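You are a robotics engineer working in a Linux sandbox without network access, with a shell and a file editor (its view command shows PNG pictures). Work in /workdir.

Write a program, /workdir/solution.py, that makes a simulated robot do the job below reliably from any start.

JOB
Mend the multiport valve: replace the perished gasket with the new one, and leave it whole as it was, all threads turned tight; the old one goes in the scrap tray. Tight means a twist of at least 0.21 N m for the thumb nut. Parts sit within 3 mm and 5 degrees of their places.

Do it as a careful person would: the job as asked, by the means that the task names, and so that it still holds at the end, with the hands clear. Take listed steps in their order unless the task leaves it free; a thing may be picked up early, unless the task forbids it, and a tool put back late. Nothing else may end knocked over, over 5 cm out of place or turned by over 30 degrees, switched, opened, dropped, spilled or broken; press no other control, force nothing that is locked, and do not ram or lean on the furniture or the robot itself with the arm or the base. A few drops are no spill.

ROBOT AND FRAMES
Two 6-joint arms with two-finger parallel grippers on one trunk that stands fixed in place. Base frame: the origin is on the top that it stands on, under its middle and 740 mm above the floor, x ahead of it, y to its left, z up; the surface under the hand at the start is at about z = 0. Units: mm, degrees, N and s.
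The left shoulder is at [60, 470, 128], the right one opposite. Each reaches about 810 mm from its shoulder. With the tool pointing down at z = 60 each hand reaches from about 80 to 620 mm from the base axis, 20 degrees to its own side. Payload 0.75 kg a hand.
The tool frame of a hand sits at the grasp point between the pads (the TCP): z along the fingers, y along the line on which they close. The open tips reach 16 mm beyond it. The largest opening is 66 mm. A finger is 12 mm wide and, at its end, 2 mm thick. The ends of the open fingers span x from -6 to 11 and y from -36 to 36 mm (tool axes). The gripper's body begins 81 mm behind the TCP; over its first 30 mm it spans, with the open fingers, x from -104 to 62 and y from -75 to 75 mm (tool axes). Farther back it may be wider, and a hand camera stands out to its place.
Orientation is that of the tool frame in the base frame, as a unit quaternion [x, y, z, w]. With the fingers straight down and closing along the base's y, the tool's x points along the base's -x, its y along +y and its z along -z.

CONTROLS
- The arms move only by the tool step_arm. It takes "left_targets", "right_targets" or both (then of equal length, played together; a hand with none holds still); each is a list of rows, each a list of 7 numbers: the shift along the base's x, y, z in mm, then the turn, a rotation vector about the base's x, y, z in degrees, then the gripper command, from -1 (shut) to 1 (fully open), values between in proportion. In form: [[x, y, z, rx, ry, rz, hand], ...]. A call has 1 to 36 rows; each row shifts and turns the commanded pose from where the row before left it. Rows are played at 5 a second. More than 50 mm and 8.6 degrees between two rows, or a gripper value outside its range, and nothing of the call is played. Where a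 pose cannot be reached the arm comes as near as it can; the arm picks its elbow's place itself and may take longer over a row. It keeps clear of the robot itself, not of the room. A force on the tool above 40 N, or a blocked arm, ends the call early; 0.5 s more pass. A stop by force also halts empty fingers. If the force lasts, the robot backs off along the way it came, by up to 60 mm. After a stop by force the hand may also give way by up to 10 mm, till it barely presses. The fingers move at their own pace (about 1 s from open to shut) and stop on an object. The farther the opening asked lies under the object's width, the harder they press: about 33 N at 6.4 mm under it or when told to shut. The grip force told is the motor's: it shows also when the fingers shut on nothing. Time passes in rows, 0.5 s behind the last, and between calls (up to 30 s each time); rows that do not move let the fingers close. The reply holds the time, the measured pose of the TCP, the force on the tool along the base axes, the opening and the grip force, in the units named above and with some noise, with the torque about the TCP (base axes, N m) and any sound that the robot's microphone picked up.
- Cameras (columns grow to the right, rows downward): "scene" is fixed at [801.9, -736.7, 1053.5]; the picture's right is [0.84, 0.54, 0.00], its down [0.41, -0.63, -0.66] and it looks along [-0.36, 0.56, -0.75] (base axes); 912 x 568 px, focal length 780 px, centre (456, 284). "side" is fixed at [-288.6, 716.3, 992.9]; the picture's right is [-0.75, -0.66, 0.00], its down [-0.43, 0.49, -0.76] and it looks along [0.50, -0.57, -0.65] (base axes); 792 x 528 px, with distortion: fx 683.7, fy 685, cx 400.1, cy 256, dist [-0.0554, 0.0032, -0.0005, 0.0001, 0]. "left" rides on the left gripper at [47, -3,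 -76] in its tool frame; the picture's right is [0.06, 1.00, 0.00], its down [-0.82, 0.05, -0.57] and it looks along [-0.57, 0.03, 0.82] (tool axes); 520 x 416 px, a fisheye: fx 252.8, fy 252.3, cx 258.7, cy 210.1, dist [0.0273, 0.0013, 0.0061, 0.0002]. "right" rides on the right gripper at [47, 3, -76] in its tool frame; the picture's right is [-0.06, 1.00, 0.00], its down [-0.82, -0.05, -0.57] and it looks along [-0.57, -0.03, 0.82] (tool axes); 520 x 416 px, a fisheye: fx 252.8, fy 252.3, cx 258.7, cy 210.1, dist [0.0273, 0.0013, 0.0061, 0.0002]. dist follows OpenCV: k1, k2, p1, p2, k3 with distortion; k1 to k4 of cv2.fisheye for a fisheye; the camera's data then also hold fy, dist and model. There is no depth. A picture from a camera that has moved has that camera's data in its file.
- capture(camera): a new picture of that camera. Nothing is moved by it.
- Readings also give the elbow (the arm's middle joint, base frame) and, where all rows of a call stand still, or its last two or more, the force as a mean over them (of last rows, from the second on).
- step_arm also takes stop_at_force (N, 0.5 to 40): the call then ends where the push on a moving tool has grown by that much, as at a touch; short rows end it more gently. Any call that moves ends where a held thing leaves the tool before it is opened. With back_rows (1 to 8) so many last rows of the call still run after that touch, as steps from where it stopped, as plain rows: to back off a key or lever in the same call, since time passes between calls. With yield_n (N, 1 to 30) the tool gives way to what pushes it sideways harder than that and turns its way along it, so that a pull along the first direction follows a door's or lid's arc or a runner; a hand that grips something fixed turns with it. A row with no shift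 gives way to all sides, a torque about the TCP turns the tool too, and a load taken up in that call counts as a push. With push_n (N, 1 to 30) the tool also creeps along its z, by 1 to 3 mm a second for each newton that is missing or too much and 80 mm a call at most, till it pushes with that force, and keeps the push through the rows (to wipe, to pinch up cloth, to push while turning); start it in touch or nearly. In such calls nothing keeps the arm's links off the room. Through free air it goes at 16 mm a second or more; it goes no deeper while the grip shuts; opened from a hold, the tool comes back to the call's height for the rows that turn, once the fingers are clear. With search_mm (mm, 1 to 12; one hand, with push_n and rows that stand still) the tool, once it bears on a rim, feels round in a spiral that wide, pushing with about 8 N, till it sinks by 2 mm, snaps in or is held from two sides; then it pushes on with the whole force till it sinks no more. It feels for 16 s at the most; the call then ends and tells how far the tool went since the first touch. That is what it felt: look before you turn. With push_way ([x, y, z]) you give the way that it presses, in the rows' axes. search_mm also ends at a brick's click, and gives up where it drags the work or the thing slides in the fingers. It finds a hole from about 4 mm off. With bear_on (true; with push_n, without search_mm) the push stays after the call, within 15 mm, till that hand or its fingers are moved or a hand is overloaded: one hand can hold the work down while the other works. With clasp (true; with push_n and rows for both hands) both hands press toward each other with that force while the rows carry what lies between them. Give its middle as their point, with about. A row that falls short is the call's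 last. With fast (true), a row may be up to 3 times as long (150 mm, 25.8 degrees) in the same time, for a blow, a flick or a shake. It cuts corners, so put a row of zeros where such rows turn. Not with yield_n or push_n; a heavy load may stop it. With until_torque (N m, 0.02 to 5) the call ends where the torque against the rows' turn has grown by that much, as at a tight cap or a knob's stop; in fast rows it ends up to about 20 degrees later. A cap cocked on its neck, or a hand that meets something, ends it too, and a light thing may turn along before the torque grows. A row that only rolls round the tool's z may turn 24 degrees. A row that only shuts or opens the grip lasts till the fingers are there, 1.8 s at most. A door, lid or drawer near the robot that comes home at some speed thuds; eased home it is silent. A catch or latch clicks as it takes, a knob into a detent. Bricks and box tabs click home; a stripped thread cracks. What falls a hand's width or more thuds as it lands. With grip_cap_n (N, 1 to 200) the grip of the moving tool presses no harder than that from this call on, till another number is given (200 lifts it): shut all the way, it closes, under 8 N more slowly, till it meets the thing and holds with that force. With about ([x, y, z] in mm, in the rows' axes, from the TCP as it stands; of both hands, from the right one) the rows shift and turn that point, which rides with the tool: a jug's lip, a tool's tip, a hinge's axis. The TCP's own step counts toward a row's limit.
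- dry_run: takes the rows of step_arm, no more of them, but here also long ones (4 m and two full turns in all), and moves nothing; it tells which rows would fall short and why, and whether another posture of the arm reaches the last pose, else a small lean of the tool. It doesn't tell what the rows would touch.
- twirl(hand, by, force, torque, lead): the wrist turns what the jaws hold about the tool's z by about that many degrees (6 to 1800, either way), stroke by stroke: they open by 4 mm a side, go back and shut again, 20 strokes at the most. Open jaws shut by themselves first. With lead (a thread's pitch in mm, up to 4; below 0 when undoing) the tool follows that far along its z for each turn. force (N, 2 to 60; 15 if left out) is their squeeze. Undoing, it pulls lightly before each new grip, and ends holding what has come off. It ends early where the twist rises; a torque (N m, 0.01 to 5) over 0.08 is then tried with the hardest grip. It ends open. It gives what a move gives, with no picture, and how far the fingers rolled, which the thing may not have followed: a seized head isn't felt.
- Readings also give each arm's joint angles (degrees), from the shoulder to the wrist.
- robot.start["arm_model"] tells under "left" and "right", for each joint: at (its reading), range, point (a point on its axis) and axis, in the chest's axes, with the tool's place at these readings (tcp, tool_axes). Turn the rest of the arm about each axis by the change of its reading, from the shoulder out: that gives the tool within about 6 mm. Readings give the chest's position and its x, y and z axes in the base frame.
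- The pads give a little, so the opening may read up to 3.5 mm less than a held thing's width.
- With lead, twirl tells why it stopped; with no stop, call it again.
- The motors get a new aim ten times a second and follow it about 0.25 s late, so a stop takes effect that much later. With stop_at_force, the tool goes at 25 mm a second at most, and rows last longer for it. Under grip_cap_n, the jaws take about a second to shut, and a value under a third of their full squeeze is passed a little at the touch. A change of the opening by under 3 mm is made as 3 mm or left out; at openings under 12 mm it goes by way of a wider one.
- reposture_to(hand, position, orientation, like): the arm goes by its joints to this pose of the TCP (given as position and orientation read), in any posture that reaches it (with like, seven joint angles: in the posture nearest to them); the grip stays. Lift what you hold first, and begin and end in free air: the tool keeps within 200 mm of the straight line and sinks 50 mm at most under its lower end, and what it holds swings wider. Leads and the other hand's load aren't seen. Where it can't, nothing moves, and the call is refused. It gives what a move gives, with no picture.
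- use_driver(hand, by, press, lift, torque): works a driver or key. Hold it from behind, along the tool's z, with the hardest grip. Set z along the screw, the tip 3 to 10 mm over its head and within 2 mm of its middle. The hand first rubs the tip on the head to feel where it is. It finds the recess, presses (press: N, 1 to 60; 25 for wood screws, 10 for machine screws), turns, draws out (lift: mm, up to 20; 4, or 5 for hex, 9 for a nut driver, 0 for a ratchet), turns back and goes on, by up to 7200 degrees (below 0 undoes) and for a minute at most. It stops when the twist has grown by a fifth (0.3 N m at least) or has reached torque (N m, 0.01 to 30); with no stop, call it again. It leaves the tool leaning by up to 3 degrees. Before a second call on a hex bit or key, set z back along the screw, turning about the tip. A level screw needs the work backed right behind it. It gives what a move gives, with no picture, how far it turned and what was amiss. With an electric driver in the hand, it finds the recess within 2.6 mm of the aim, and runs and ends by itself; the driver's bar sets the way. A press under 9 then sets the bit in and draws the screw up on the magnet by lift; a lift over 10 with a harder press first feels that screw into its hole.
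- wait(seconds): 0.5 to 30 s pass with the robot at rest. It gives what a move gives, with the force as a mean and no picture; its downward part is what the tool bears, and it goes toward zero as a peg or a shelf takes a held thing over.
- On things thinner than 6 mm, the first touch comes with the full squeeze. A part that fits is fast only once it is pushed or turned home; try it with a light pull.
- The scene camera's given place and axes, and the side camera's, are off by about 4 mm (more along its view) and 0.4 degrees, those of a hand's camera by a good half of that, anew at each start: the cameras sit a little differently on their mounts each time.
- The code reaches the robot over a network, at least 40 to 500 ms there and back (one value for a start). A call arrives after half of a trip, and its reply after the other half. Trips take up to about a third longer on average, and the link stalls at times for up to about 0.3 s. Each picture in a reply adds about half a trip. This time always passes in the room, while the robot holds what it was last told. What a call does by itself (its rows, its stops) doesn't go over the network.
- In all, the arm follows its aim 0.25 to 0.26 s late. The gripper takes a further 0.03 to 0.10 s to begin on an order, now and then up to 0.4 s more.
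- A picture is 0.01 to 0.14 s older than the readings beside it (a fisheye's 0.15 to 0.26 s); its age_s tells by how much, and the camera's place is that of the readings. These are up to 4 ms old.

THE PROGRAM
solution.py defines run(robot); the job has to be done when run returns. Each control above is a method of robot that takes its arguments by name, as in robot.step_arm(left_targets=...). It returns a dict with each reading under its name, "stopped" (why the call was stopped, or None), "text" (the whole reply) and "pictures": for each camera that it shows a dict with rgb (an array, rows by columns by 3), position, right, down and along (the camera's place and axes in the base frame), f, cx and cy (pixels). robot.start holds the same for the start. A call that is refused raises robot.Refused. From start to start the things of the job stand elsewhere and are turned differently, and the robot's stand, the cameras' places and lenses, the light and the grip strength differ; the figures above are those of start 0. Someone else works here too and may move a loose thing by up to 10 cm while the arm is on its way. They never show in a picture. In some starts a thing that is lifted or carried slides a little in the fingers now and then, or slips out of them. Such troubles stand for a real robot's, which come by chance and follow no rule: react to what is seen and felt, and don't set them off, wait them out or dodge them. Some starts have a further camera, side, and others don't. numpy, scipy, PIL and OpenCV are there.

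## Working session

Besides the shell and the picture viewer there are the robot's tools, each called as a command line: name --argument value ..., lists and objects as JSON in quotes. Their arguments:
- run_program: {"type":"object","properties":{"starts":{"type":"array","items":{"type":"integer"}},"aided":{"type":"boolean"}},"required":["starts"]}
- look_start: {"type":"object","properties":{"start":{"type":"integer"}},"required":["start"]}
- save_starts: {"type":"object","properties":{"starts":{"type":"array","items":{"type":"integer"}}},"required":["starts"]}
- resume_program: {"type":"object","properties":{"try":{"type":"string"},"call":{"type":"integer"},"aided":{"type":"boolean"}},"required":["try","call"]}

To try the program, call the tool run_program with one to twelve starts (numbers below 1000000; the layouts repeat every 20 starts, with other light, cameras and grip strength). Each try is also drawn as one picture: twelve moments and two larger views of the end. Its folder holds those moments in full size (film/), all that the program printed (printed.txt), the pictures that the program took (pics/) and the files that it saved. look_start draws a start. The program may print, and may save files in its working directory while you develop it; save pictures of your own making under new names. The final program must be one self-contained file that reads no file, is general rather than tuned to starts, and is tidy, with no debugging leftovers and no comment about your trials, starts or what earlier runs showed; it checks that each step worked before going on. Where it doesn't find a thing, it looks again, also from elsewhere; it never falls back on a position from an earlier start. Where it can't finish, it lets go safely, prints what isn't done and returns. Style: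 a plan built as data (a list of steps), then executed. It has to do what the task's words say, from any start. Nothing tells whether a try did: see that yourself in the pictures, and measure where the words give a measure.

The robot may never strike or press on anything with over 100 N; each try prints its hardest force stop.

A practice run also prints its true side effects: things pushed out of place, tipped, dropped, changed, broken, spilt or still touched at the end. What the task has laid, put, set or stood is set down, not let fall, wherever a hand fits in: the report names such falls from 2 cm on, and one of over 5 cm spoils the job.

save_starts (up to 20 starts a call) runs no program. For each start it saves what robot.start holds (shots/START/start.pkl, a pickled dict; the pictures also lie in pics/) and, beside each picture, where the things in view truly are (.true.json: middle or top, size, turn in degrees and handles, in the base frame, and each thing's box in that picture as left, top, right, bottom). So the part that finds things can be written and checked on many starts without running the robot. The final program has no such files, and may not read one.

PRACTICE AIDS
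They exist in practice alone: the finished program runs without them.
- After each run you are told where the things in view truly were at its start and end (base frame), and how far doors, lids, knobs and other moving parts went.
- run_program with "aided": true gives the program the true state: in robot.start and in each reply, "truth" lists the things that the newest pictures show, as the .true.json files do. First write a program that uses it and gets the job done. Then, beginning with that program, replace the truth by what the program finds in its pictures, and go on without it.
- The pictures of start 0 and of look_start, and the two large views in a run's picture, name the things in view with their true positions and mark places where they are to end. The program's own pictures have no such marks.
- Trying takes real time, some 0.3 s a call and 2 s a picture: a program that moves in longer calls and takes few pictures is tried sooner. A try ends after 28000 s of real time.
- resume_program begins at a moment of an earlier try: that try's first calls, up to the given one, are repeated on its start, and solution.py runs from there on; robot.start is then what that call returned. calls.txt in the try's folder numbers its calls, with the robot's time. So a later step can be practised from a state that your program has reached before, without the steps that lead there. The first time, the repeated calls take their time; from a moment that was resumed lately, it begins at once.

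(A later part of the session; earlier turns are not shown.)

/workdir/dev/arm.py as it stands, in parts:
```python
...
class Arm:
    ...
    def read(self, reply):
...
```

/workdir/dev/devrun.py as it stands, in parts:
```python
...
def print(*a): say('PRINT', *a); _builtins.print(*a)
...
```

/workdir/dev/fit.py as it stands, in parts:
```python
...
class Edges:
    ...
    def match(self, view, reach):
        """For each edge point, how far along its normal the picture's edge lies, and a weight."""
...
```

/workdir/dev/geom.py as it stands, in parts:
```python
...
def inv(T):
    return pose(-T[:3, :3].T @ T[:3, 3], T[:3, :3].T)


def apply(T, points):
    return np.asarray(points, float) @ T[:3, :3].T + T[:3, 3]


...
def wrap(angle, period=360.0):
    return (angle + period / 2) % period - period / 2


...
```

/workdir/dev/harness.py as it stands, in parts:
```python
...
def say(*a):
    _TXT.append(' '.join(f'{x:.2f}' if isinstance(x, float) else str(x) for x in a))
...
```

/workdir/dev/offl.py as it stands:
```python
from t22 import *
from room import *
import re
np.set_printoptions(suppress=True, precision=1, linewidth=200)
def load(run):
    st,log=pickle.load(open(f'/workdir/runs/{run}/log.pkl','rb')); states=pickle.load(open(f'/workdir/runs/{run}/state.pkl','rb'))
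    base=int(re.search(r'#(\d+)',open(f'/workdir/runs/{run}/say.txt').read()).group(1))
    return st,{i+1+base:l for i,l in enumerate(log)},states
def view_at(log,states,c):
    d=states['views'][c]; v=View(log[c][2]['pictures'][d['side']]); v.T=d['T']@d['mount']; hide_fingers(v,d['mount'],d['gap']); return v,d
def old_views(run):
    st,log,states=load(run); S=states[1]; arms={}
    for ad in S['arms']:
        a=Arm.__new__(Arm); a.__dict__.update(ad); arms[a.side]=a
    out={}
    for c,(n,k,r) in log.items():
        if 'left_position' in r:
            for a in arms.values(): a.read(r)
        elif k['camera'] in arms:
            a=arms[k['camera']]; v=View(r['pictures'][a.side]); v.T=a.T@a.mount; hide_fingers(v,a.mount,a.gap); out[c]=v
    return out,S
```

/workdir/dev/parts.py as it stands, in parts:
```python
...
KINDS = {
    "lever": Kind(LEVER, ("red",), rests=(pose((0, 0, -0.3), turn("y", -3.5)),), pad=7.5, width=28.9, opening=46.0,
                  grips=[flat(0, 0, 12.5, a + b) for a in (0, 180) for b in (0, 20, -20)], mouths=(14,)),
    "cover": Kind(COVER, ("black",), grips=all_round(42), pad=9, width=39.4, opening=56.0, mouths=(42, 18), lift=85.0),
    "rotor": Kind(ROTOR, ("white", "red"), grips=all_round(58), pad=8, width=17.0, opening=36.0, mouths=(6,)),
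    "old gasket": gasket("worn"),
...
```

View /workdir/pics/v.png

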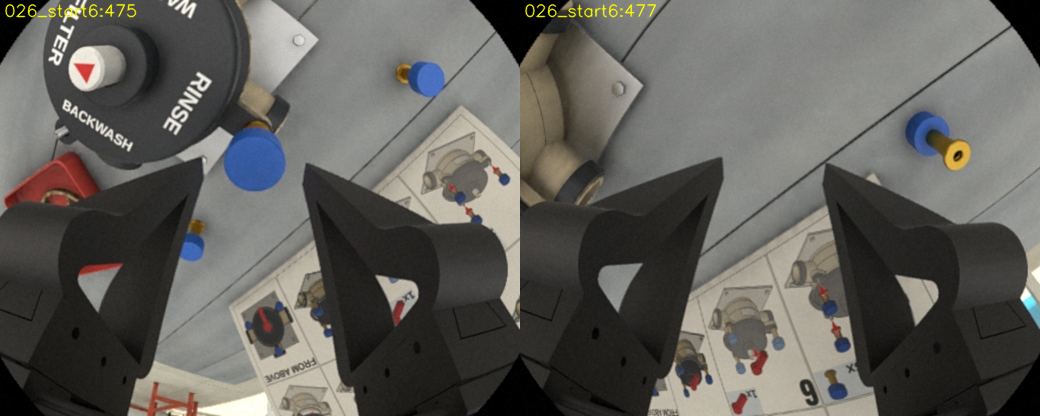

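```bash
cd /workdir; python3 - <<'EOF'
import re,glob,numpy as np
for f in sorted(glob.glob('runs/02[2-6]*/say.txt')):
    L=open(f).read().split('\n'); step=''; out=[]
    for l in L:
        if l.startswith('===='): step=l.split()[2]
        m=re.match(r'\s+(.*) moved \[([^\]]*)\]',l)
        if m:
            v=np.array([float(x) for x in m.group(2).split()])
            if np.abs(v[:3]).max()>2.6 or np.abs(v[3:]).max()>4.5: out.append(f'{step}:{m.group(1)} {v.round(0)}')
        if ' spot ' in l and step!='0': out.append(step+':'+l[l.index('spot'):][:70])
        if l.startswith('PRINT') and 'reached' not in l and l not in out: out.append(l)
        if 'heard' in l and not re.search('snap|pop',l): out.append(step+':'+l[:90])
    print(f[5:-8]); [print('     ',o) for o in out]
EOF
```

```text
022_start0
      PRINT park nut 1: nut 1 is still on its thread
      PRINT park cover: stopped in row 6 (left hand): the held thing left the tool; the commanded pose is now the measured one
      8:spot cover none
      8:spot cover none
      8:spot cover none
      8:spot cover none
      8:spot cover none
      8:spot cover none
      8:spot cover none
      8:spot cover none
      8:spot cover none
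      8:spot cover none
      8:spot cover none
      PRINT park cover: the cover is not to be found
      8:spot cover none
      8:spot cover none
      8:spot cover none
      8:spot cover none
      8:spot cover none
      8:spot cover none
      8:spot cover none
      8:spot cover none
      8:spot cover none
      8:spot cover none
      8:spot cover none
      8:spot cover none
      8:spot cover none
      8:spot cover none
      8:spot cover none
      8:spot cover none
      8:spot cover none
      8:spot cover none
      8:spot cover none
      8:spot cover none
      8:spot cover none
      8:spot cover none
      8:spot cover none
      8:spot cover none
      8:spot cover none
      8:spot cover none
      8:spot cover none
      8:spot cover none
      8:spot cover none
      8:spot cover none
      8:spot cover none
      8:spot cover none
      8:spot cover none
      PRINT Not done from step 8
022_start1
      7:nut 3 [-0. -1. -1.  5. -1. -0.]
      8:cover [-0.  0. -3.  0.  0.  4.]
      PRINT scrap old gasket: the fingers missed the old gasket
      PRINT scrap old gasket: stopped in row 9 (right hand): the force on the tool passed its limit at 50 N (the readings are from after the stop); the commanded pose is now the measured one
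      PRINT scrap old gasket: stopped in row 6 (right hand): the force on the tool passed its limit at 42 N (the readings are from after the stop); the commanded pose is now the measured one
      PRINT recover : stopped in row 6 (right hand): the force on the tool passed its limit at 40 N (the readings are from after the stop); the commanded pose is now the measured one
      PRINT recover : stopped in row 8 (right hand): the force on the tool passed its limit at 40 N (the readings are from after the stop); the commanded pose is now the measured one
      PRINT park old gasket: stopped in row 6 (right hand): the force on the tool passed its limit at 40 N (the readings are from after the stop); the commanded pose is now the measured one
      PRINT park old gasket: stopped in row 8 (right hand): the force on the tool passed its limit at 40 N (the readings are from after the stop); the commanded pose is now the measured one
      PRINT park old gasket: stopped in row 5 (right hand): the force on the tool passed its limit at 40 N (the readings are from after the stop); the commanded pose is now the measured one
      PRINT clear_hands : stopped in row 7 (right hand): the force on the tool passed its limit at 40 N (the readings are from after the stop); the commanded pose is now the measured one
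      PRINT clear_hands : stopped in row 5 (right hand): the force on the tool passed its limit at 40 N (the readings are from after the stop); the commanded pose is now the measured one
      PRINT clear_hands : stopped in row 7 (right hand): the force on the tool passed its limit at 45 N (the readings are from after the stop); the commanded pose is now the measured one
      PRINT clear_hands : stopped in row 8 (right hand): the force on the tool passed its limit at 44 N (the readings are from after the stop); the commanded pose is now the measured one
      PRINT Not done from step 10
022_start12
      PRINT park nut 3: the nut 3 is not seen in the fingers
      10:tray [-1.  0.  5. -0.  0. -0.]
      PRINT fit_in new gasket: the new gasket is not seen in the fingers
      13:cover [ 0. -0. -3. -0.  0.  1.]
      13:cover [-0. -1. -4. -0.  0. -0.]
      PRINT fit_in nut 3: the nut 3 is not seen in the fingers
      PRINT fit_in lever: the lever does not sit in its place
      PRINT Not done from step 21
022_start3
      PRINT park lever: the lever cannot be taken to its place as it is held
      PRINT Not done from step 1
023_start12
024_start12
025_start12
026_start0
      8:cover [-0.  0. -5.  0.  0. -3.]
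      9:rotor [-1.  1. -5.  1.  1. -2.]
      10:tray [-0.  1.  5. -1.  0.  0.]
026_start1
      PRINT unscrew nut 3: the fingers have lost nut 3
      7:spot nut 3 [117.7 -26.2   8.7] y-122 t80 23 0.74 0.52 true [107, -42, 
      PRINT park nut 3: no grasp takes the nut 3 to its place
      PRINT Not done from step 7
026_start11
026_start13
      13:cover [-0. -0. -4. -0.  0.  0.]
026_start15
      10:tray [-1.  0.  4.  0.  1. -0.]
      11:new gasket [-3. -1.  1.  0.  0. -0.]
      PRINT fit_in cover: stopped in row 7 (left hand): the held thing left the tool; the commanded pose is now the measured one
      13:spot cover [409.6 375.2   0.5] y45 t0 149 0.80 0.62 true [416, 387, 25
026_start2
      8:cover [-0. -0. -4. -0.  0. -0.]
      10:tray [-1.  0.  4. -0. -0.  0.]
      13:cover [-0. -0. -5. -0.  0. -3.]
026_start3
      10:tray [-3.  2.  5.  0.  0.  0.]
026_start4
      10:tray [-2.  0.  5. -0. -0.  0.]
      21:lever [-1. -0. -3. -0.  0.  1.]
026_start5
      PRINT scrap old gasket: the fingers missed the old gasket
      10:tray [ 1. -1.  5.  0.  0. -0.]
      21:lever [-0. -0. -3.  0. -0. -0.]
026_start6
      16:spot nut 2 [488.1 261.5  46.3] y180 t180 40 0.91 0.42 true [476, 256, 
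      PRINT fit_in nut 2: no grasp takes the nut 2 to its place
      PRINT Not done from step 16
026_start7
      10:tray [-1. -0.  4.  0.  1. -0.]
      PRINT fit_in lever: the lever does not sit in its place
      21:lever [ 1. -1. -2. -0. -0. -6.]
026_start8
      10:tray [-2. -0.  4.  0. -1. -0.]
      PRINT fit_in lever: the lever does not sit in its place
```

```bash
cd /workdir; for s in 7 8; do echo START $s; sed -n '/step 20/,$p' runs/026_start$s/say.txt | grep -v "sink" | cut -c1-170; done
```

```text
START 7
==== step 20 align ('rotor',) #619 t=1743 real 1035 cpu 53
#621 t=1748 look right arm [ 0.1 -0.1 -0.1  0.  -0.  -0. ] lever:7/1.00 cover:158/0.94 rotor:49/0.96 nut 1:5/1.00 tray:12/0.73 body:158/0.96
       rotor moved [-0.7 -0.1 -0.1 -0.   0.  -0. ] at [290.8   3.1  76.9] y-0 t0.1 true [290, 0, 110] y0 t0 err [ 0.8  3.1 -0.1]
rotor yaw -0.05
==== step 21 fit_in ('lever',) #621 t=1748 real 1038 cpu 54
#623 t=1754 look right arm [0. 0. 0. 0. 0. 0.] lever:104/0.88
       lever moved [-0.8  0.1  0.  -0.3  0.2  0.1] at [ 490.  -220.2    0.6] y1 t3.3 true [463, -222, 9] y1 t4 err [0.5 1.6 0.2]
#630 t=1765 took lever right T [ 491.  -217.6   20.2] head 21 lean 3 q [32. 33. 83. -3. 60. 10.] gap 28.30
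#633 t=1770 look right arm [0. 0. 0. 0. 0. 0.] lever:92/0.95
       lever moved [-0.4  1.3  1.   1.5 -2.4  0.7] at [ 490.4 -219.1   42.3] y2 t5.7 true [463, -222, 50] y2 t5 err [ 0.6  2.  -0.4]
#635 t=1774 look right arm [ 0.1 -0.1 -0.   0.  -0.  -0. ] lever:88/0.93 cover:103/0.96 rotor:6/0.89 old gasket:124/0.89 nut 1:28/1.00 nut 2:67/0.96 nut 3:61/0.92 tray:68
       lever moved [-0.1 -0.5  0.1 -1.2  1.7  0.4] at [292.    3.4 173.9] y0 t1.0 true [265, 0, 185] y0 t0 err [ 1.2  3.5 -0.6]
#637 t=1778 look right arm [ 0.  -0.1 -0.   0.   0.  -0. ] lever:79/0.83 cover:143/0.88 old gasket:106/0.89 nut 1:57/0.91 nut 2:88/0.96 nut 3:83/0.89 tray:60/0.80 body:13
       lever moved [-0.  -0.1  0.2 -0.4 -0.2  0.1] at [290.5   2.5 141.5] y-0 t1.2 true [263, 0, 152] y0 t0 err [ 1.6  2.8 -0.3]
  #650 t=1799.2 step_arm ["stopped in row 2 (right hand): the force on the tool changed by as much as was asked; the commanded pose now lies on the row's line, as far alo
  #651 t=1802.9 step_arm ['heard: snap'] 
  #652 t=1804.3 step_arm ["stopped in row 3 (right hand): the force on the tool changed by as much as was asked; the commanded pose now lies on the row's line, as far alo
#656 t=1810 look right arm [-0.1  0.1 -0.2 -0.  -0.   0. ] lever:96/0.74 cover:142/0.90 old gasket:75/0.92 nut 1:72/0.91 nut 2:70/0.95 nut 3:67/0.96 tray:56/0.84 body:124
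       lever moved [-0.9  0.5  0.9 -0.4  0.1  1.8] at [290.9   3.  130.4] y1 t4.0 true [264, -1, 139] y1 t0 err [0.6 3.  0.4]
misfit lever 0.17 1.42 4.05 1.21 True
PRINT fit_in lever: the lever does not sit in its place
#661 t=1818 look right arm [ 0.  -0.  -0.1 -0.  -0.   0. ] lever:102/0.92 cover:140/0.89 old gasket:73/0.94 nut 1:73/0.94 nut 2:73/0.97 nut 3:53/0.97 tray:54/0.83 body:11
       lever moved [-0.   0.1 -0.3 -0.9  0.2 -0.4] at [290.9   3.1 130.1] y1 t3.2 true [264, -1, 139] y1 t0 err [0.6 3.4 0.2]
#666 t=1827 took lever right T [293.3   3.4 150.1] head 21 lean 3 q [65. 32. 58. -2. 85. 43.] gap 28.70
  #668 t=1831.6 step_arm ['heard: pop'] 
#669 t=1832 look right arm [ 0.1 -0.1  0.1  0.   0.  -0. ] lever:82/0.85 cover:108/0.89 rotor:1/0.50 old gasket:95/0.89 nut 1:32/0.93 nut 2:78/0.98 nut 3:68/0.91 tray:59/
       lever moved [ 0.6 -0.3 -1.2 -1.   1.7  0.8] at [291.3   2.5 159.5] y2 t0.6 true [265, -1, 170] y2 t0 err [ 0.4  2.7 -0.3]
#671 t=1834 look right arm [ 0. -0.  0.  0.  0. -0.] lever:76/0.77 cover:109/0.95 rotor:9/0.89 old gasket:117/0.90 nut 1:19/0.79 nut 2:64/0.93 nut 3:64/0.96 tray:60/0.85 
       lever moved [ 0.2 -0.  -0.4 -0.2  0.2  0. ] at [291.6   3.3 172.8] y-0 t0.4 true [264, 0, 183] y0 t1 err [ 1.6  3.4 -0.3]
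#673 t=1838 look right arm [-0.1  0.   0.   0.  -0.  -0. ] lever:104/0.91 cover:120/0.85 old gasket:100/0.93 nut 1:53/0.91 nut 2:89/0.96 nut 3:82/0.92 tray:63/0.86 body:1
       lever moved [-1.   0.3  1.2  2.8  1.2  0.1] at [289.4   2.7 144.6] y-0 t2.8 true [263, 0, 154] y0 t0 err [0.7 2.4 1.3]
  #684 t=1856.7 step_arm ['heard: snap'] 
  #685 t=1857.7 step_arm ["stopped in row 1 (right hand): the force on the tool changed by as much as was asked; the commanded pose now lies on the row's line, as far alo
#689 t=1863 look right arm [-0.   0.2 -0.1 -0.  -0.   0. ] lever:96/0.89 cover:141/0.93 old gasket:117/0.91 nut 1:67/0.93 nut 2:67/0.97 nut 3:65/0.94 tray:64/0.86 body:11
       lever moved [ 0.9 -0.6 -1.9 -0.4 -0.  -6. ] at [291.1   2.9 130.4] y-6 t1.1 true [265, 2, 139] y-6 t0 err [0.2 3.4 1.3]
misfit lever 0.41 1.40 1.07 -5.70 True
PRINT fit_in lever: the lever does not sit in its place
#694 t=1872 look right arm [-0. -0.  0.  0.  0. -0.] lever:102/0.92 cover:128/0.90 old gasket:138/0.93 nut 1:70/0.95 nut 2:69/0.99 nut 3:66/0.99 tray:73/0.84 body:134/0.9
       lever moved [ 0.3  0.1 -0.8 -0.3  0.1 -0.1] at [291.4   3.  129.6] y-6 t0.7 true [265, 2, 139] y-6 t0 err [0.5 3.6 0.5]
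#697 t=1878 took lever right T [294.9   3.7 148.9] head 14 lean 1 q [65. 35. 54. -1. 88. 49.] gap 28.30
  #699 t=1882.3 step_arm ['heard: pop'] 
#700 t=1882 look right arm [ 0.1  0.1 -0.1 -0.  -0.   0. ] lever:86/0.95 cover:111/0.95 rotor:2/0.67 old gasket:137/0.94 nut 1:44/1.00 nut 2:70/0.96 nut 3:67/0.94 tray:74
       lever moved [ 0.9  0.1 -1.4 -0.4  1.   1. ] at [292.2   3.  164.7] y-5 t1.1 true [266, 2, 176] y-5 t1 err [ 0.5  3.2 -0.8]
#702 t=1885 look right arm [ 0.  -0.   0.1  0.   0.   0. ] lever:81/0.90 cover:112/0.95 rotor:5/0.93 old gasket:120/0.90 nut 1:32/1.00 nut 2:72/0.97 nut 3:65/0.95 tray:65
       lever moved [ 0.1 -0.  -0.2  0.1  0.   0. ] at [291.6   2.9 166.3] y-0 t0.2 true [264, 0, 177] y0 t1 err [ 1.6  3.  -0.8]
#704 t=1888 look right arm [ 0.1 -0.   0.2 -0.   0.   0. ] lever:82/0.90 cover:124/0.87 old gasket:115/0.92 nut 1:53/0.92 nut 2:89/0.96 nut 3:79/0.89 tray:60/0.83 body:12
       lever moved [-0.2 -0.  -0.1 -0.2  0.2  0.1] at [290.7   2.5 145.8] y-0 t0.6 true [264, 0, 156] y0 t1 err [ 0.8  2.7 -0.1]
  #718 t=1910.4 step_arm ['heard: snap', "stopped in row 3 (right hand): the force on the tool changed by as much as was asked; the commanded pose now lies on the row's l
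#722 t=1916 look right arm [-0.1 -0.  -0.1  0.  -0.  -0. ] lever:100/0.92 cover:130/0.92 old gasket:115/0.90 nut 1:68/0.94 nut 2:68/0.97 nut 3:61/0.92 tray:62/0.86 body:1
       lever moved [-1.1  1.  -2.  -0.4  0.   0.2] at [290.5   3.4 129.8] y-0 t1.0 true [264, 0, 139] y0 t0 err [0.4 3.4 0.5]
misfit lever 0.46 0.75 1.01 0.07 True
==== step 22 clear_hands () #722 t=1916 real 1190 cpu 63
PRINT reached the end #723 t=1922 real 1192
START 8
==== step 20 align ('rotor',) #656 t=1831 real 1096 cpu 53
#659 t=1843 look left arm [-0. -0. -0. -0.  0. -0.] cover:136/0.98 rotor:33/1.00 nut 2:44/0.97 nut 3:30/0.89 body:154/0.93
       rotor moved [-0.2  0.3  0.1 -0.1 -0.1 -0.1] at [144.5  53.3  77.1] y0 t0.0 true [140, 50, 110] y0 t0 err [4.4 3.4 0.1]
rotor yaw -0.20
==== step 21 fit_in ('lever',) #659 t=1843 real 1100 cpu 54
#661 t=1849 look left arm [0. 0. 0. 0. 0. 0.] lever:109/0.87
       lever moved [-0.7  0.3 -0.2  0.4  0.3  0. ] at [317.2 510.    0. ] y45 t3.5 true [296, 488, 9] y44 t4 err [ 2.3  3.4 -0.5]
#665 t=1855 took lever left T [320.2 511.5  19.9] head 25 lean 5 q [-10.   2. 132.   4.  54.  16.] gap 28.40
#668 t=1860 look left arm [0. 0. 0. 0. 0. 0.] lever:92/0.90
       lever moved [ 0.8  0.1 -0.1 -1.3 -1.   0.7] at [320.3 511.5  42. ] y45 t5.3 true [299, 489, 51] y45 t5 err [ 2.2  3.7 -1.3]
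#670 t=1865 look left arm [-0.1  0.1 -0.1 -0.  -0.  -0. ] lever:85/0.85 cover:106/0.98 nut 1:49/0.95 nut 2:64/0.97 nut 3:64/0.91 body:122/0.94
       lever moved [-0.7  0.   2.1 -1.  -0.2  0.3] at [141.8  52.4 169.7] y1 t0.8 true [112, 49, 179] y0 t1 err [3.8 3.3 0.8]
#672 t=1868 look left arm [ 0.1  0.   0.  -0.   0.  -0. ] lever:87/0.84 cover:120/0.91 nut 1:60/0.87 nut 2:73/0.87 nut 3:83/0.93 body:136/0.92
       lever moved [-0.1 -0.   0.2 -0.7 -0.2  0.1] at [146.5  54.7 146.2] y1 t0.5 true [117, 52, 155] y0 t2 err [3.5 2.6 1.1]
  #682 t=1883.2 step_arm ['heard: snap', "stopped in row 3 (left hand): the force on the tool changed by as much as was asked; the commanded pose now lies on the row's li
#686 t=1888 look left arm [-0.1  0.  -0.1 -0.  -0.  -0. ] lever:77/0.82 cover:124/0.95 nut 1:69/0.97 nut 2:63/0.93 nut 3:60/0.88 body:143/0.91
       lever moved [-0.4  0.8 -2.4 -0.1  0.1 -0.9] at [143.5  53.7 131.9] y-1 t0.3 true [115, 51, 139] y-1 t0 err [2.6 3.  3.1]
misfit lever 1.04 2.94 0.34 -1.00 True
PRINT fit_in lever: the lever does not sit in its place
#691 t=1896 look left arm [-0.1  0.1 -0.1 -0.  -0.  -0. ] lever:100/0.83 cover:120/0.94 nut 1:68/0.96 nut 2:59/0.97 nut 3:60/0.90 body:152/0.96
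       lever moved [ 0.4 -0.  -1.5  0.   0.  -0.3] at [143.9  53.6 130.5] y-1 t0.3 true [115, 51, 139] y-1 t0 err [3.  3.1 1.6]
#695 t=1903 took lever left T [146.9  52.6 150.6] head -21 lean 8 q [73. 17. 82. 11. 87. 54.] gap 28.70
  #697 t=1905.8 step_arm ['heard: pop'] 
#699 t=1908 look left arm [ 0.  -0.1  0.  -0.  -0.   0. ] lever:100/0.76 cover:102/0.99 nut 1:45/0.96 nut 2:60/0.94 nut 3:61/0.88 body:128/0.94
       lever moved [ 0.5  0.3 -0.1 -0.4  0.3  0.5] at [143.1  53.6 169.5] y-0 t0.9 true [113, 51, 179] y-1 t0 err [4.2 2.9 0.7]
#701 t=1910 look left arm [ 0.  -0.1  0.1  0.   0.   0. ] lever:99/0.76 cover:91/0.93 nut 1:47/0.94 nut 2:56/0.90 nut 3:58/0.91 body:123/0.91
       lever moved [-0.  -0.1 -0.3 -0.1  0.3 -0. ] at [144.9  53.5 171.3] y-0 t0.4 true [115, 50, 181] y-1 t1 err [3.9 3.5 0.5]
#703 t=1913 look left arm [-0.1  0.   0.  -0.  -0.  -0. ] lever:85/0.85 cover:122/0.91 nut 1:55/0.88 nut 2:74/0.93 nut 3:79/0.90 body:133/0.91
       lever moved [ 0.1 -0.5  0.  -0.7 -0.  -0.3] at [144.6  53.4 145.4] y0 t0.2 true [115, 50, 155] y0 t1 err [3.6 3.4 0.4]
  #713 t=1928.8 step_arm ["stopped in row 2 (left hand): the force on the tool changed by as much as was asked; the commanded pose now lies on the row's line, as far alon
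  #714 t=1932.3 step_arm ['heard: snap'] 
  #715 t=1933.6 step_arm ["stopped in row 3 (left hand): the force on the tool changed by as much as was asked; the commanded pose now lies on the row's line, as far alon
#719 t=1939 look left arm [ 0.2  0.1 -0.  -0.   0.  -0. ] lever:83/0.90 cover:123/0.94 nut 1:66/0.92 nut 2:58/0.89 nut 3:64/0.95 body:150/0.96
       lever moved [-1.1  0.  -2.3 -0.1 -0.2 -0.3] at [143.7  53.  130.3] y0 t0.4 true [114, 50, 139] y0 t0 err [3.6 3.  1.1]
misfit lever 0.86 1.28 0.51 -0.18 True
==== step 22 clear_hands () #719 t=1939 real 1184 cpu 58
PRINT reached the end #720 t=1944 real 1185
```

```bash
cd /workdir/dev; python3 - <<'EOF'
from offl import *
st,log,states=load('026_start7')
for c in list(range(637,724)):
    n,k,r=log[c]; tr={t['name']:t for t in r.get('truth') or []}
    if n=='capture' or 1:
        f=lambda t: f"{t['centre']} y{wrap(t['yaw']+90):.0f} t{t['tilt']}" if t else '-'
        opt={a:b for a,b in k.items() if 'targets' not in a and a!='push_way'}
        s=f"{f(tr.get('selector lever'))} | {f(tr.get('valve rotor'))}"
        if c>672 and c<706 or 'camera' in opt: print(c,s,opt,r.get('right_position',''),r.get('right_force',''),r.get('heard',''))
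EOF
cat ../runs/026_start7/printed.txt | tail; ls ../runs/026_start7
```

```text
637 [263.0, 0.0, 152.0] y0 t0 | [290.0, 0.0, 110.0] y0 t0 {'camera': 'right'}   
656 [264.0, -1.0, 139.0] y1 t0 | [290.0, 0.0, 110.0] y1 t0 {'camera': 'right'}   
661 [264.0, -1.0, 139.0] y1 t0 | [290.0, 0.0, 110.0] y1 t0 {'camera': 'right'}   
669 [265.0, -1.0, 170.0] y2 t0 | [290.0, 0.0, 110.0] y1 t0 {'camera': 'right'}   
671 [264.0, 0.0, 183.0] y0 t1 | [290.0, 0.0, 110.0] y1 t0 {'camera': 'right'}   
673 [263.0, 0.0, 154.0] y0 t0 | [290.0, 0.0, 110.0] y1 t0 {'camera': 'right'}   
674 [263.0, 0.0, 157.0] y0 t3 | [290.0, 0.0, 110.0] y1 t0 {} [285.1, 9.5, 167.7] [-4.7, -12.8, -4.5] 
675 [266.0, 1.0, 154.0] y0 t4 | [290.0, 0.0, 110.0] y1 t0 {} [287.8, 10.2, 165.2] [-5.3, -11.8, -3.6] 
676 [265.0, 0.0, 153.0] y0 t3 | [290.0, 0.0, 110.0] y1 t0 {} [287.1, 10.1, 164.6] [4.2, 11.4, 1.2] 
677 [264.0, 1.0, 150.0] y0 t3 | [290.0, 0.0, 110.0] y1 t0 {} [286.4, 9.9, 160.8] [7.3, 17.7, 3.0] 
678 [264.0, 0.0, 150.0] y0 t3 | [290.0, 0.0, 110.0] y1 t0 {} [286.3, 9.2, 161.2] [0.4, 1.0, -3.4] 
679 [264.0, 1.0, 146.0] y0 t3 | [290.0, 0.0, 110.0] y1 t0 {} [286.5, 10.1, 156.9] [7.3, 15.8, 2.9] 
680 [264.0, 1.0, 146.0] y0 t3 | [290.0, 0.0, 110.0] y1 t0 {} [286.5, 10.1, 157.1] [3.9, 10.1, -0.1] 
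681 [264.0, 0.0, 140.0] y0 t3 | [290.0, 0.0, 110.0] y1 t0 {} [286.5, 9.4, 151.6] [6.2, 15.1, 2.7] 
682 [264.0, 0.0, 140.0] y0 t3 | [290.0, 0.0, 110.0] y1 t0 {} [286.7, 9.7, 151.5] [5.9, 14.2, 3.9] 
683 [264.0, 0.0, 140.0] y0 t3 | [290.0, 0.0, 110.0] y1 t0 {} [286.7, 9.7, 151.4] [5.0, 12.3, 5.9] 
684 [264.0, 0.0, 138.0] y0 t2 | [290.0, 0.0, 110.0] y1 t0 {'push_n': 14} [286.2, 9.4, 149.8] [0.3, 2.5, 17.1] snap
685 [264.0, 0.0, 140.0] y0 t2 | [290.0, 0.0, 111.0] y1 t2 {'stop_at_force': 0.5} [285.7, 9.4, 151.3] [-4.0, -7.6, -4.4] 
686 [264.0, 0.0, 142.0] y0 t2 | [290.0, 0.0, 113.0] y1 t2 {} [286.0, 9.7, 152.7] [-4.1, -11.2, -14.0] 
687 [265.0, 2.0, 139.0] y-6 t0 | [291.0, 0.0, 110.0] y-5 t0 {'grip_cap_n': 200.0} [286.5, 9.2, 153.2] [-1.2, -3.0, -3.3] 
688 [265.0, 2.0, 139.0] y-6 t0 | [291.0, 0.0, 110.0] y-5 t0 {} [287.0, 9.9, 193.9] [-5.9, -14.3, -5.8] 
689 [265.0, 2.0, 139.0] y-6 t0 | [291.0, 0.0, 110.0] y-5 t0 {'camera': 'right'}   
690 [265.0, 2.0, 139.0] y-6 t0 | [291.0, 0.0, 110.0] y-5 t0 {} [287.4, 10.1, 198.1] [-4.6, -10.5, -5.5] 
691 [265.0, 2.0, 139.0] y-6 t0 | [291.0, 0.0, 110.0] y-5 t0 {'grip_cap_n': 200.0} [287.0, 10.4, 198.2] [-3.1, -8.3, -2.5] 
692 [265.0, 2.0, 139.0] y-6 t0 | [291.0, 0.0, 110.0] y-5 t0 {} [277.3, -9.9, 232.4] [1.9, 6.1, -1.9] 
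693 [265.0, 2.0, 139.0] y-6 t0 | [291.0, 0.0, 110.0] y-5 t0 {} [286.3, 8.3, 192.5] [1.0, 2.4, 3.5] 
694 [265.0, 2.0, 139.0] y-6 t0 | [291.0, 0.0, 110.0] y-5 t0 {'camera': 'right'}   
695 [265.0, 2.0, 139.0] y-6 t0 | [291.0, 0.0, 110.0] y-5 t0 {} [288.4, 8.6, 149.0] [-0.4, 0.6, 3.3] 
696 [265.0, 2.0, 139.0] y-6 t0 | [291.0, 0.0, 110.0] y-5 t0 {} [288.8, 8.7, 148.8] [2.5, 5.1, 1.7] 
697 [265.0, 2.0, 139.0] y-6 t0 | [291.0, 0.0, 110.0] y-5 t0 {'grip_cap_n': 200.0} [288.7, 8.9, 148.7] [1.7, 6.7, 1.9] 
698 [265.0, 2.0, 143.0] y-6 t0 | [290.0, 0.0, 114.0] y-5 t0 {} [288.5, 8.5, 152.2] [-5.0, -12.1, -5.6] 
699 [265.0, 2.0, 176.0] y-5 t1 | [290.0, 0.0, 110.0] y-4 t0 {} [289.0, 8.9, 185.2] [-4.5, -7.9, -3.9] pop
700 [266.0, 2.0, 176.0] y-5 t1 | [290.0, 0.0, 110.0] y-4 t0 {'camera': 'right'}   
701 [264.0, 0.0, 177.0] y0 t1 | [290.0, 0.0, 110.0] y-4 t0 {} [287.6, 8.9, 187.2] [7.0, 16.6, 5.1] 
702 [264.0, 0.0, 177.0] y0 t1 | [290.0, 0.0, 110.0] y-4 t0 {'camera': 'right'}   
703 [264.0, 0.0, 156.0] y0 t1 | [290.0, 0.0, 110.0] y-4 t0 {} [287.0, 8.9, 166.6] [7.6, 16.6, 2.4] 
704 [264.0, 0.0, 156.0] y0 t1 | [290.0, 0.0, 110.0] y-4 t0 {'camera': 'right'}   
705 [263.0, 1.0, 156.0] y0 t1 | [290.0, 0.0, 110.0] y-4 t0 {} [286.0, 9.8, 166.1] [5.8, 12.3, 1.7] 
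722 [264.0, 0.0, 139.0] y0 t0 | [290.0, 0.0, 110.0] y-4 t0 {'camera': 'right'}   
fit_in lever: the lever does not sit in its place
fit_in lever: the lever does not sit in its place
reached the end #723 t=1922 real 1192
calls.txt
film
film.png
log.pkl
pics
printed.txt
say.txt
solution.py
state.pkl
```

```bash
cd /workdir; sed -n '/step 10/,/step 11/p' runs/026_start5/say.txt | grep -v "sink" | cut -c1-200 | head -12; grep -h "took.*gasket" runs/026*/say.txt | cut -c1-140; grep -h "misfit" runs/026*/say.txt | sort | awk '{printf "%s; ", $0} END {print ""}' | sed 's/misfit //g; s/ True//g'
```

```text
==== step 10 scrap ('old gasket',) #305 t=842 real 529 cpu 23
#308 t=851 look right arm [-0.4 -0.1  0.2 -0.  -0.   0. ] old gasket:264/0.72 new gasket:215/0.84 nut 2:8/0.96 tray:64/0.89 body:442/0.68
       old gasket moved [-0.3  0.4 -0.3 -0.1 -0.1  0.3] at [152.7  46.2  68.7] y0 t0.0 true [140, 50, 73] y0 t0 err [12.7 -3.8 -0.3]
#315 t=862 took old gasket right T [184.3  46.3  84.8] head 0 lean 15 q [74. 43. 53. 11. 89. 72.] gap 6.90
PRINT scrap old gasket: the fingers missed the old gasket
wide old gasket 0.65 0.73
#320 t=869 look right arm [-0.1 -0.  -0.  -0.1  0.1 -0. ] old gasket:179/0.65 new gasket:222/0.84 tray:72/0.90 body:454/0.68
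       old gasket moved [ 0.1  0.2 -0.2 -0.  -0.  -0.3] at [152.8  46.4  68.5] y-0 t0.1 true [140, 50, 73] y0 t0 err [12.8 -3.6 -0.5]
#323 t=874 took old gasket right T [184.4  45.7  85.9] head -0 lean 15 q [74. 43. 53. 11. 88. 72.] gap 4.20
#326 t=879 look right arm [ 0.1 -0.1 -0.1  0.   0.  -0. ] old gasket:434/0.74 new gasket:214/0.83 tray:69/0.88 body:478/0.86
       old gasket moved [-0.  -0.8 -0.7  0.2 -0.8  0. ] at [152.1  45.8 107.9] y-0 t0.7 true [139, 50, 113] y0 t0 err [13.1 -4.2 -1.1]
#328 t=884 look right arm [0. 0. 0. 0. 0. 0.] old gasket:435/0.75 tray:142/0.80
#293 t=836 took old gasket right T [271.  -15.8  87.8] head 36 lean 1 q [66. 32. 70. -1. 77. 29.] gap 4.20
#315 t=872 took new gasket left T [347.5 208.6  29.3] head -51 lean 1 q [ 41.  16. 108.   4.  57. -13.] gap 4.20
#279 t=790 took old gasket right T [279.1 -67.   89.3] head 36 lean 0 q [62. 23. 85.  1. 71. 29.] gap 4.10
#305 t=832 took new gasket left T [276.6 161.8  32.2] head -68 lean 0 q [ 56.  14. 111.  -2.  57. -13.] gap 4.10
#282 t=861 took old gasket right T [255.2 -25.7  88.1] head 71 lean 0 q [67. 28. 76. -1. 75. -8.] gap 4.10
#304 t=903 took new gasket left T [285.8  98.8  30.1] head -43 lean 1 q [59. 24. 96. -1. 63. 16.] gap 4.10
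#284 t=823 took old gasket right T [206.6 -21.9  87.3] head 72 lean 0 q [73. 26. 81. -2. 75. -5.] gap 4.20
#310 t=866 took new gasket left T [248.2 205.3  28.3] head -59 lean 1 q [ 54.   7. 123.   2.  53.  -3.] gap 4.20
#300 t=825 took old gasket right T [170.9  -1.7  89.6] head 0 lean 8 q [74. 29. 75.  6. 78. 72.] gap 4.20
#323 t=863 took new gasket left T [144.8 223.4  28.3] head -82 lean 8 q [ 71.   0. 132.  -2.  56.  -8.] gap 4.20
#286 t=771 took old gasket right T [227.9  -8.   89.9] head 36 lean 0 q [71. 27. 78.  0. 73. 35.] gap 4.20
#312 t=810 took new gasket left T [377.7 153.7  30. ] head -28 lean 1 q [45. 26. 92.  3. 63. 14.] gap 4.20
#284 t=794 took old gasket right T [206.2  24.1  87.8] head 72 lean 0 q [73. 34. 66.  3. 81. -1.] gap 4.20
#310 t=834 took new gasket left T [210.  242.6  29.2] head -64 lean 0 q [ 57.  -2. 135.  -0.  50.  -2.] gap 4.20
#315 t=862 took old gasket right T [184.3  46.3  84.8] head 0 lean 15 q [74. 43. 53. 11. 89. 72.] gap 6.90
#323 t=874 took old gasket right T [184.4  45.7  85.9] head -0 lean 15 q [74. 43. 53. 11. 88. 72.] gap 4.20
#347 t=915 took new gasket left T [207.7 243.3  30. ] head -48 lean 8 q [ 57.   2. 130.  -2.  59.   5.] gap 4.20
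#276 t=802 took old gasket right T [234.8  42.7  88.6] head 36 lean 1 q [71. 39. 58.  3. 85. 34.] gap 4.20
#299 t=840 took new gasket left T [371.4 341.4  30.4] head -10 lean 1 q [ 22.   8. 121.   3.  54.  11.] gap 4.20
#284 t=853 took old gasket right T [273.3 -10.4  89.5] head 36 lean 0 q [66. 31. 71. -1. 75. 29.] gap 4.20
#310 t=898 took new gasket left T [376.4 221.1  31.4] head -47 lean 0 q [ 38.  18. 106.   3.  56.  -6.] gap 4.20
#311 t=866 took old gasket right T [174.9  53.9  88.7] head 0 lean 8 q [74. 40. 56.  9. 87. 73.] gap 4.20
#337 t=909 took new gasket left T [206.5 228.7  29.8] head -46 lean 0 q [ 57.  -0. 132.   4.  51.  13.] gap 4.20
cover 0.24 -0.04 0.04 0.04; cover 0.25 0.26 0.25 0.02; cover 0.39 0.12 0.12 -0.03; cover 0.51 0.17 0.33 -0.36; cover 0.52 -0.10 0.08 -0.07; cover 0.58 0.08 0.34 0.03; cover 0.61 0.15 0.15 -0.26; cover 0.64 -0.12 0.18 0.16; cover 0.66 -0.19 0.34 0.20; cover 0.92 -0.03 0.12 -0.13; cover 0.94 -0.02 0.18 -0.19; lever 0.17 1.42 4.05 1.21; lever 0.35 0.68 0.56 -0.11; lever 0.37 1.18 0.19 -0.37; lever 0.41 0.68 2.88 -2.44; lever 0.41 1.40 1.07 -5.70; lever 0.44 0.65 0.56 2.36; lever 0.46 0.75 1.01 0.07; lever 0.52 1.05 1.66 0.99; lever 0.71 0.81 0.54 1.09; lever 0.79 0.47 0.17 -1.29; lever 0.86 1.28 0.51 -0.18; lever 1.04 2.94 0.34 -1.00; lever 1.32 0.82 2.46 0.66; new gasket 0.42 -0.29 0.40 -0.38; new gasket 0.44 -0.30 0.23 -0.24; new gasket 0.49 -0.09 0.15 -0.14; new gasket 0.59 -0.28 0.57 -0.13; new gasket 0.61 -0.35 0.27 0.07; new gasket 0.68 -0.45 0.83 -0.03; new gasket 0.76 0.44 0.45 1.31; new gasket 0.82 -0.73 0.43 -0.18; new gasket 0.86 -0.51 0.40 -0.23; new gasket 0.86 -0.54 0.86 -0.02; new gasket 1.09 -0.33 0.22 0.78; nut 1 0.13 -0.00 0.10 0.00; nut 1 0.27 0.44 0.28 0.00; nut 1 0.32 0.41 0.09 0.00; nut 1 0.46 0.22 0.19 0.00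; nut 1 0.49 0.04 0.08 0.00; nut 1 0.51 0.26 0.27 0.00; nut 1 0.53 0.18 0.10 0.00; nut 1 0.68 0.29 0.20 0.00; nut 1 0.71 0.76 0.04 0.00; nut 1 0.81 0.25 0.30 0.00; nut 1 1.01 0.56 0.16 0.00; nut 2 0.33 0.53 0.55 0.00; nut 2 0.49 0.73 0.08 0.00; nut 2 0.65 0.50 0.09 0.00; nut 2 0.72 0.67 0.18 0.00; nut 2 0.77 -0.25 0.25 0.00; nut 2 0.85 0.45 0.26 0.00; nut 2 0.86 0.41 0.11 0.00; nut 2 1.00 1.59 0.13 0.00; nut 2 1.25 0.75 0.40 0.00; nut 2 1.37 0.44 0.19 0.00; nut 3 0.09 0.42 0.26 0.00; nut 3 0.17 -0.39 0.18 0.00; nut 3 0.30 0.50 0.79 0.00; nut 3 0.31 0.94 1.03 0.00; nut 3 0.33 -0.57 0.31 0.00; nut 3 0.44 0.31 0.09 0.00; nut 3 0.60 0.67 0.26 0.00; nut 3 0.80 0.14 0.30 0.00; nut 3 0.87 0.20 0.21 0.00; nut 3 0.88 0.47 0.35 0.00; rotor 0.22 -0.14 0.28 -0.40; rotor 0.28 -0.38 0.07 -0.27; rotor 0.34 -0.30 0.13 0.03; rotor 0.43 -0.12 0.16 0.38; rotor 0.47 -0.29 0.15 0.13; rotor 0.57 0.10 0.16 0.03; rotor 0.60 -0.25 0.04 -0.02; rotor 0.61 -0.00 0.22 -0.10; rotor 0.63 -0.29 0.12 -0.13; rotor 0.64 0.10 0.23 0.20; rotor 0.80 -0.55 0.11 -0.09; 
```

```bash
cd /workdir; python3 - <<'EOF'
import re,glob
for f in sorted(glob.glob('runs/026*/say.txt')):
    L=open(f).read().split('\n'); cur=[]
    for l in L:
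        if l.startswith('===='): cur=[]
        m=re.search(r'swing shut yaw (\S+) turns (\S+) tq (\S+).*gap (\S+).*\] ?(STOP)?',l)
        if m: cur.append(f"{m.group(1)}:{m.group(3)}{'*' if m.group(5) else ''}")
        if l.startswith('screwed'): print(f[14:-8],l[12:],len(cur),' '.join(cur[-5:]))
EOF
```

```text
0 1 -0.15 0.08 True 23 355:0.33 354:0.32 354:0.26 479:-0.29* 475:0.51
0 2 -0.06 0.38 True 11 217:-0.17* 210:0.15 204:0.27 199:0.29 194:0.43
0 3 -0.07 0.43 True 8 260:0.04 260:0.02 261:0.08 386:-0.30* 381:0.44
11 1 -0.72 -0.01 True 9 250:0.07 251:0.05 251:0.00 473:-0.24* 468:0.42
11 2 -0.11 0.83 True 8 131:0.03 130:0.10 130:0.05 240:-0.26* 235:0.37
11 3 -0.16 0.47 True 8 260:0.06 260:0.11 261:0.06 352:-0.27* 348:0.53
13 1 -0.11 -0.11 True 8 251:0.06 250:-0.01 250:0.04 365:-0.26* 361:0.39
13 2 -0.12 0.49 True 8 120:0.01 120:0.04 120:0.03 228:-0.29* 224:0.36
13 3 -0.13 0.55 True 8 260:0.02 260:0.06 260:0.03 363:-0.27* 359:0.57
15 1 -0.12 0.02 True 8 250:0.04 250:-0.01 251:0.01 361:-0.24* 356:0.40
15 2 -0.11 0.54 True 19 310:-0.01 310:0.03 323:-0.15* 317:0.24 314:0.38
15 3 -0.11 0.58 True 9 271:0.07 270:0.02 319:-0.21* 313:0.34 308:0.46
2 1 -0.09 0.25 True 9 121:0.06 121:0.05 245:-0.23* 240:0.35 235:0.44
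2 2 -0.16 0.44 True 23 320:-0.02 324:-0.12* 415:-0.16* 409:0.26 403:0.45
2 3 -0.15 0.15 True 25 218:-0.18* 211:0.18 206:0.24 201:0.33 196:0.45
3 1 -0.08 -0.02 True 8 140:0.03 140:0.04 141:0.03 262:-0.26* 257:0.39
3 2 -0.10 0.56 True 8 130:0.05 130:0.04 131:0.01 246:-0.31* 241:0.39
3 3 -0.06 0.78 True 8 271:0.06 270:0.04 271:0.03 330:-0.26* 326:0.42
4 1 -0.11 0.26 True 8 260:0.02 260:0.05 260:0.03 374:-0.26* 369:0.39
4 2 -0.12 0.69 True 16 290:-0.04 290:0.00 334:-0.18* 328:0.31 323:0.41
4 3 -0.12 0.51 True 8 270:0.03 270:0.01 270:0.01 379:-0.43* 376:0.45
5 1 -0.83 0.39 True 10 130:0.05 130:0.03 322:-0.20* 316:0.33 311:0.47
5 2 -0.09 0.73 True 24 330:0.00 330:-0.03 345:-0.16* 339:0.26 334:0.39
5 3 -0.08 0.93 True 28 120:-0.05 193:-0.13* 186:0.12 180:0.28 174:0.43
6 1 -0.10 0.22 True 8 140:0.01 141:0.04 141:0.05 255:-0.25* 250:0.37
7 1 -0.10 -0.33 True 18 350:-0.03 351:0.07 402:-0.15* 396:0.33 391:0.37
7 2 -0.11 0.86 True 8 130:0.01 130:0.05 130:0.03 244:-0.28* 240:0.41
7 3 -0.11 0.65 True 9 260:0.05 261:0.08 375:-0.28* 370:0.34 365:0.38
8 1 -0.12 0.36 True 8 130:0.04 130:0.04 131:0.06 238:-0.29* 234:0.39
8 2 -0.13 0.81 True 21 310:-0.06 310:0.02 392:-0.16* 386:0.29 381:0.45
8 3 -0.14 -0.06 True 25 112:0.17 215:-0.24* 209:0.22 204:0.35 200:0.46
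```

```bash
cd /workdir/dev; cat > t35.py <<'EOF'
# roll of held things about tool x and y offset, as estimated
from offl import *
import collections
out=collections.defaultdict(list); alarms=[]
for run in sys.argv[1:]:
    st,log,states=load(run); V=states['views']; ks=sorted(V)
    g=[r[s+'_finger_force'] for c,(n,k,r) in log.items() for s in ('left','right') if s+'_finger_force' in r]
    print(run[4:],'grip',np.percentile(g,97).round(0),end='; ')
    for a,b in zip(ks,ks[1:]):
        d=V[b]
        if d['load'] and V[a]['load']==d['load']:
            h=inv(d['T'])@d['parts'][d['load']][0]; k=KINDS[d['load']]
            out[d['load'][:5].strip(' 123')].append((np.degrees(np.arcsin(h[1,2])), apply(h,k.grips[0][:3,3])[1] if 'gasket' not in d['load'] else 0))
print()
for n,v in out.items():
    v=np.array(v); print(n,len(v),'roll mean/sd/max %.2f %.2f %.2f'%(v[:,0].mean(),v[:,0].std(),np.abs(v[:,0]).max()),'y %.2f %.2f %.2f'%(v[:,1].mean(),v[:,1].std(),np.abs(v[:,1]).max()))
EOF
python3 t35.py $(cd ../runs; ls -d 026* | grep -v "start1$")
```

```text
start0 grip 33.0; start11 grip 33.0; start13 grip 33.0; start15 grip 33.0; start2 grip 33.0; start3 grip 33.0; start4 grip 33.0; start5 grip 33.0; start6 grip 33.0; start7 grip 33.0; start8 grip 33.0; 
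lever 37 roll mean/sd/max 0.13 0.85 2.25 y -0.09 0.22 0.63
nut 95 roll mean/sd/max 0.03 0.52 1.67 y -0.01 0.07 0.21
cover 44 roll mean/sd/max 0.01 0.21 0.40 y 0.06 0.11 0.22
rotor 33 roll mean/sd/max -0.03 0.15 0.35 y -0.03 0.06 0.11
old g 22 roll mean/sd/max -0.08 0.27 0.72 y 0.00 0.00 0.00
new g 33 roll mean/sd/max -0.34 0.38 1.02 y 0.00 0.00 0.00
```

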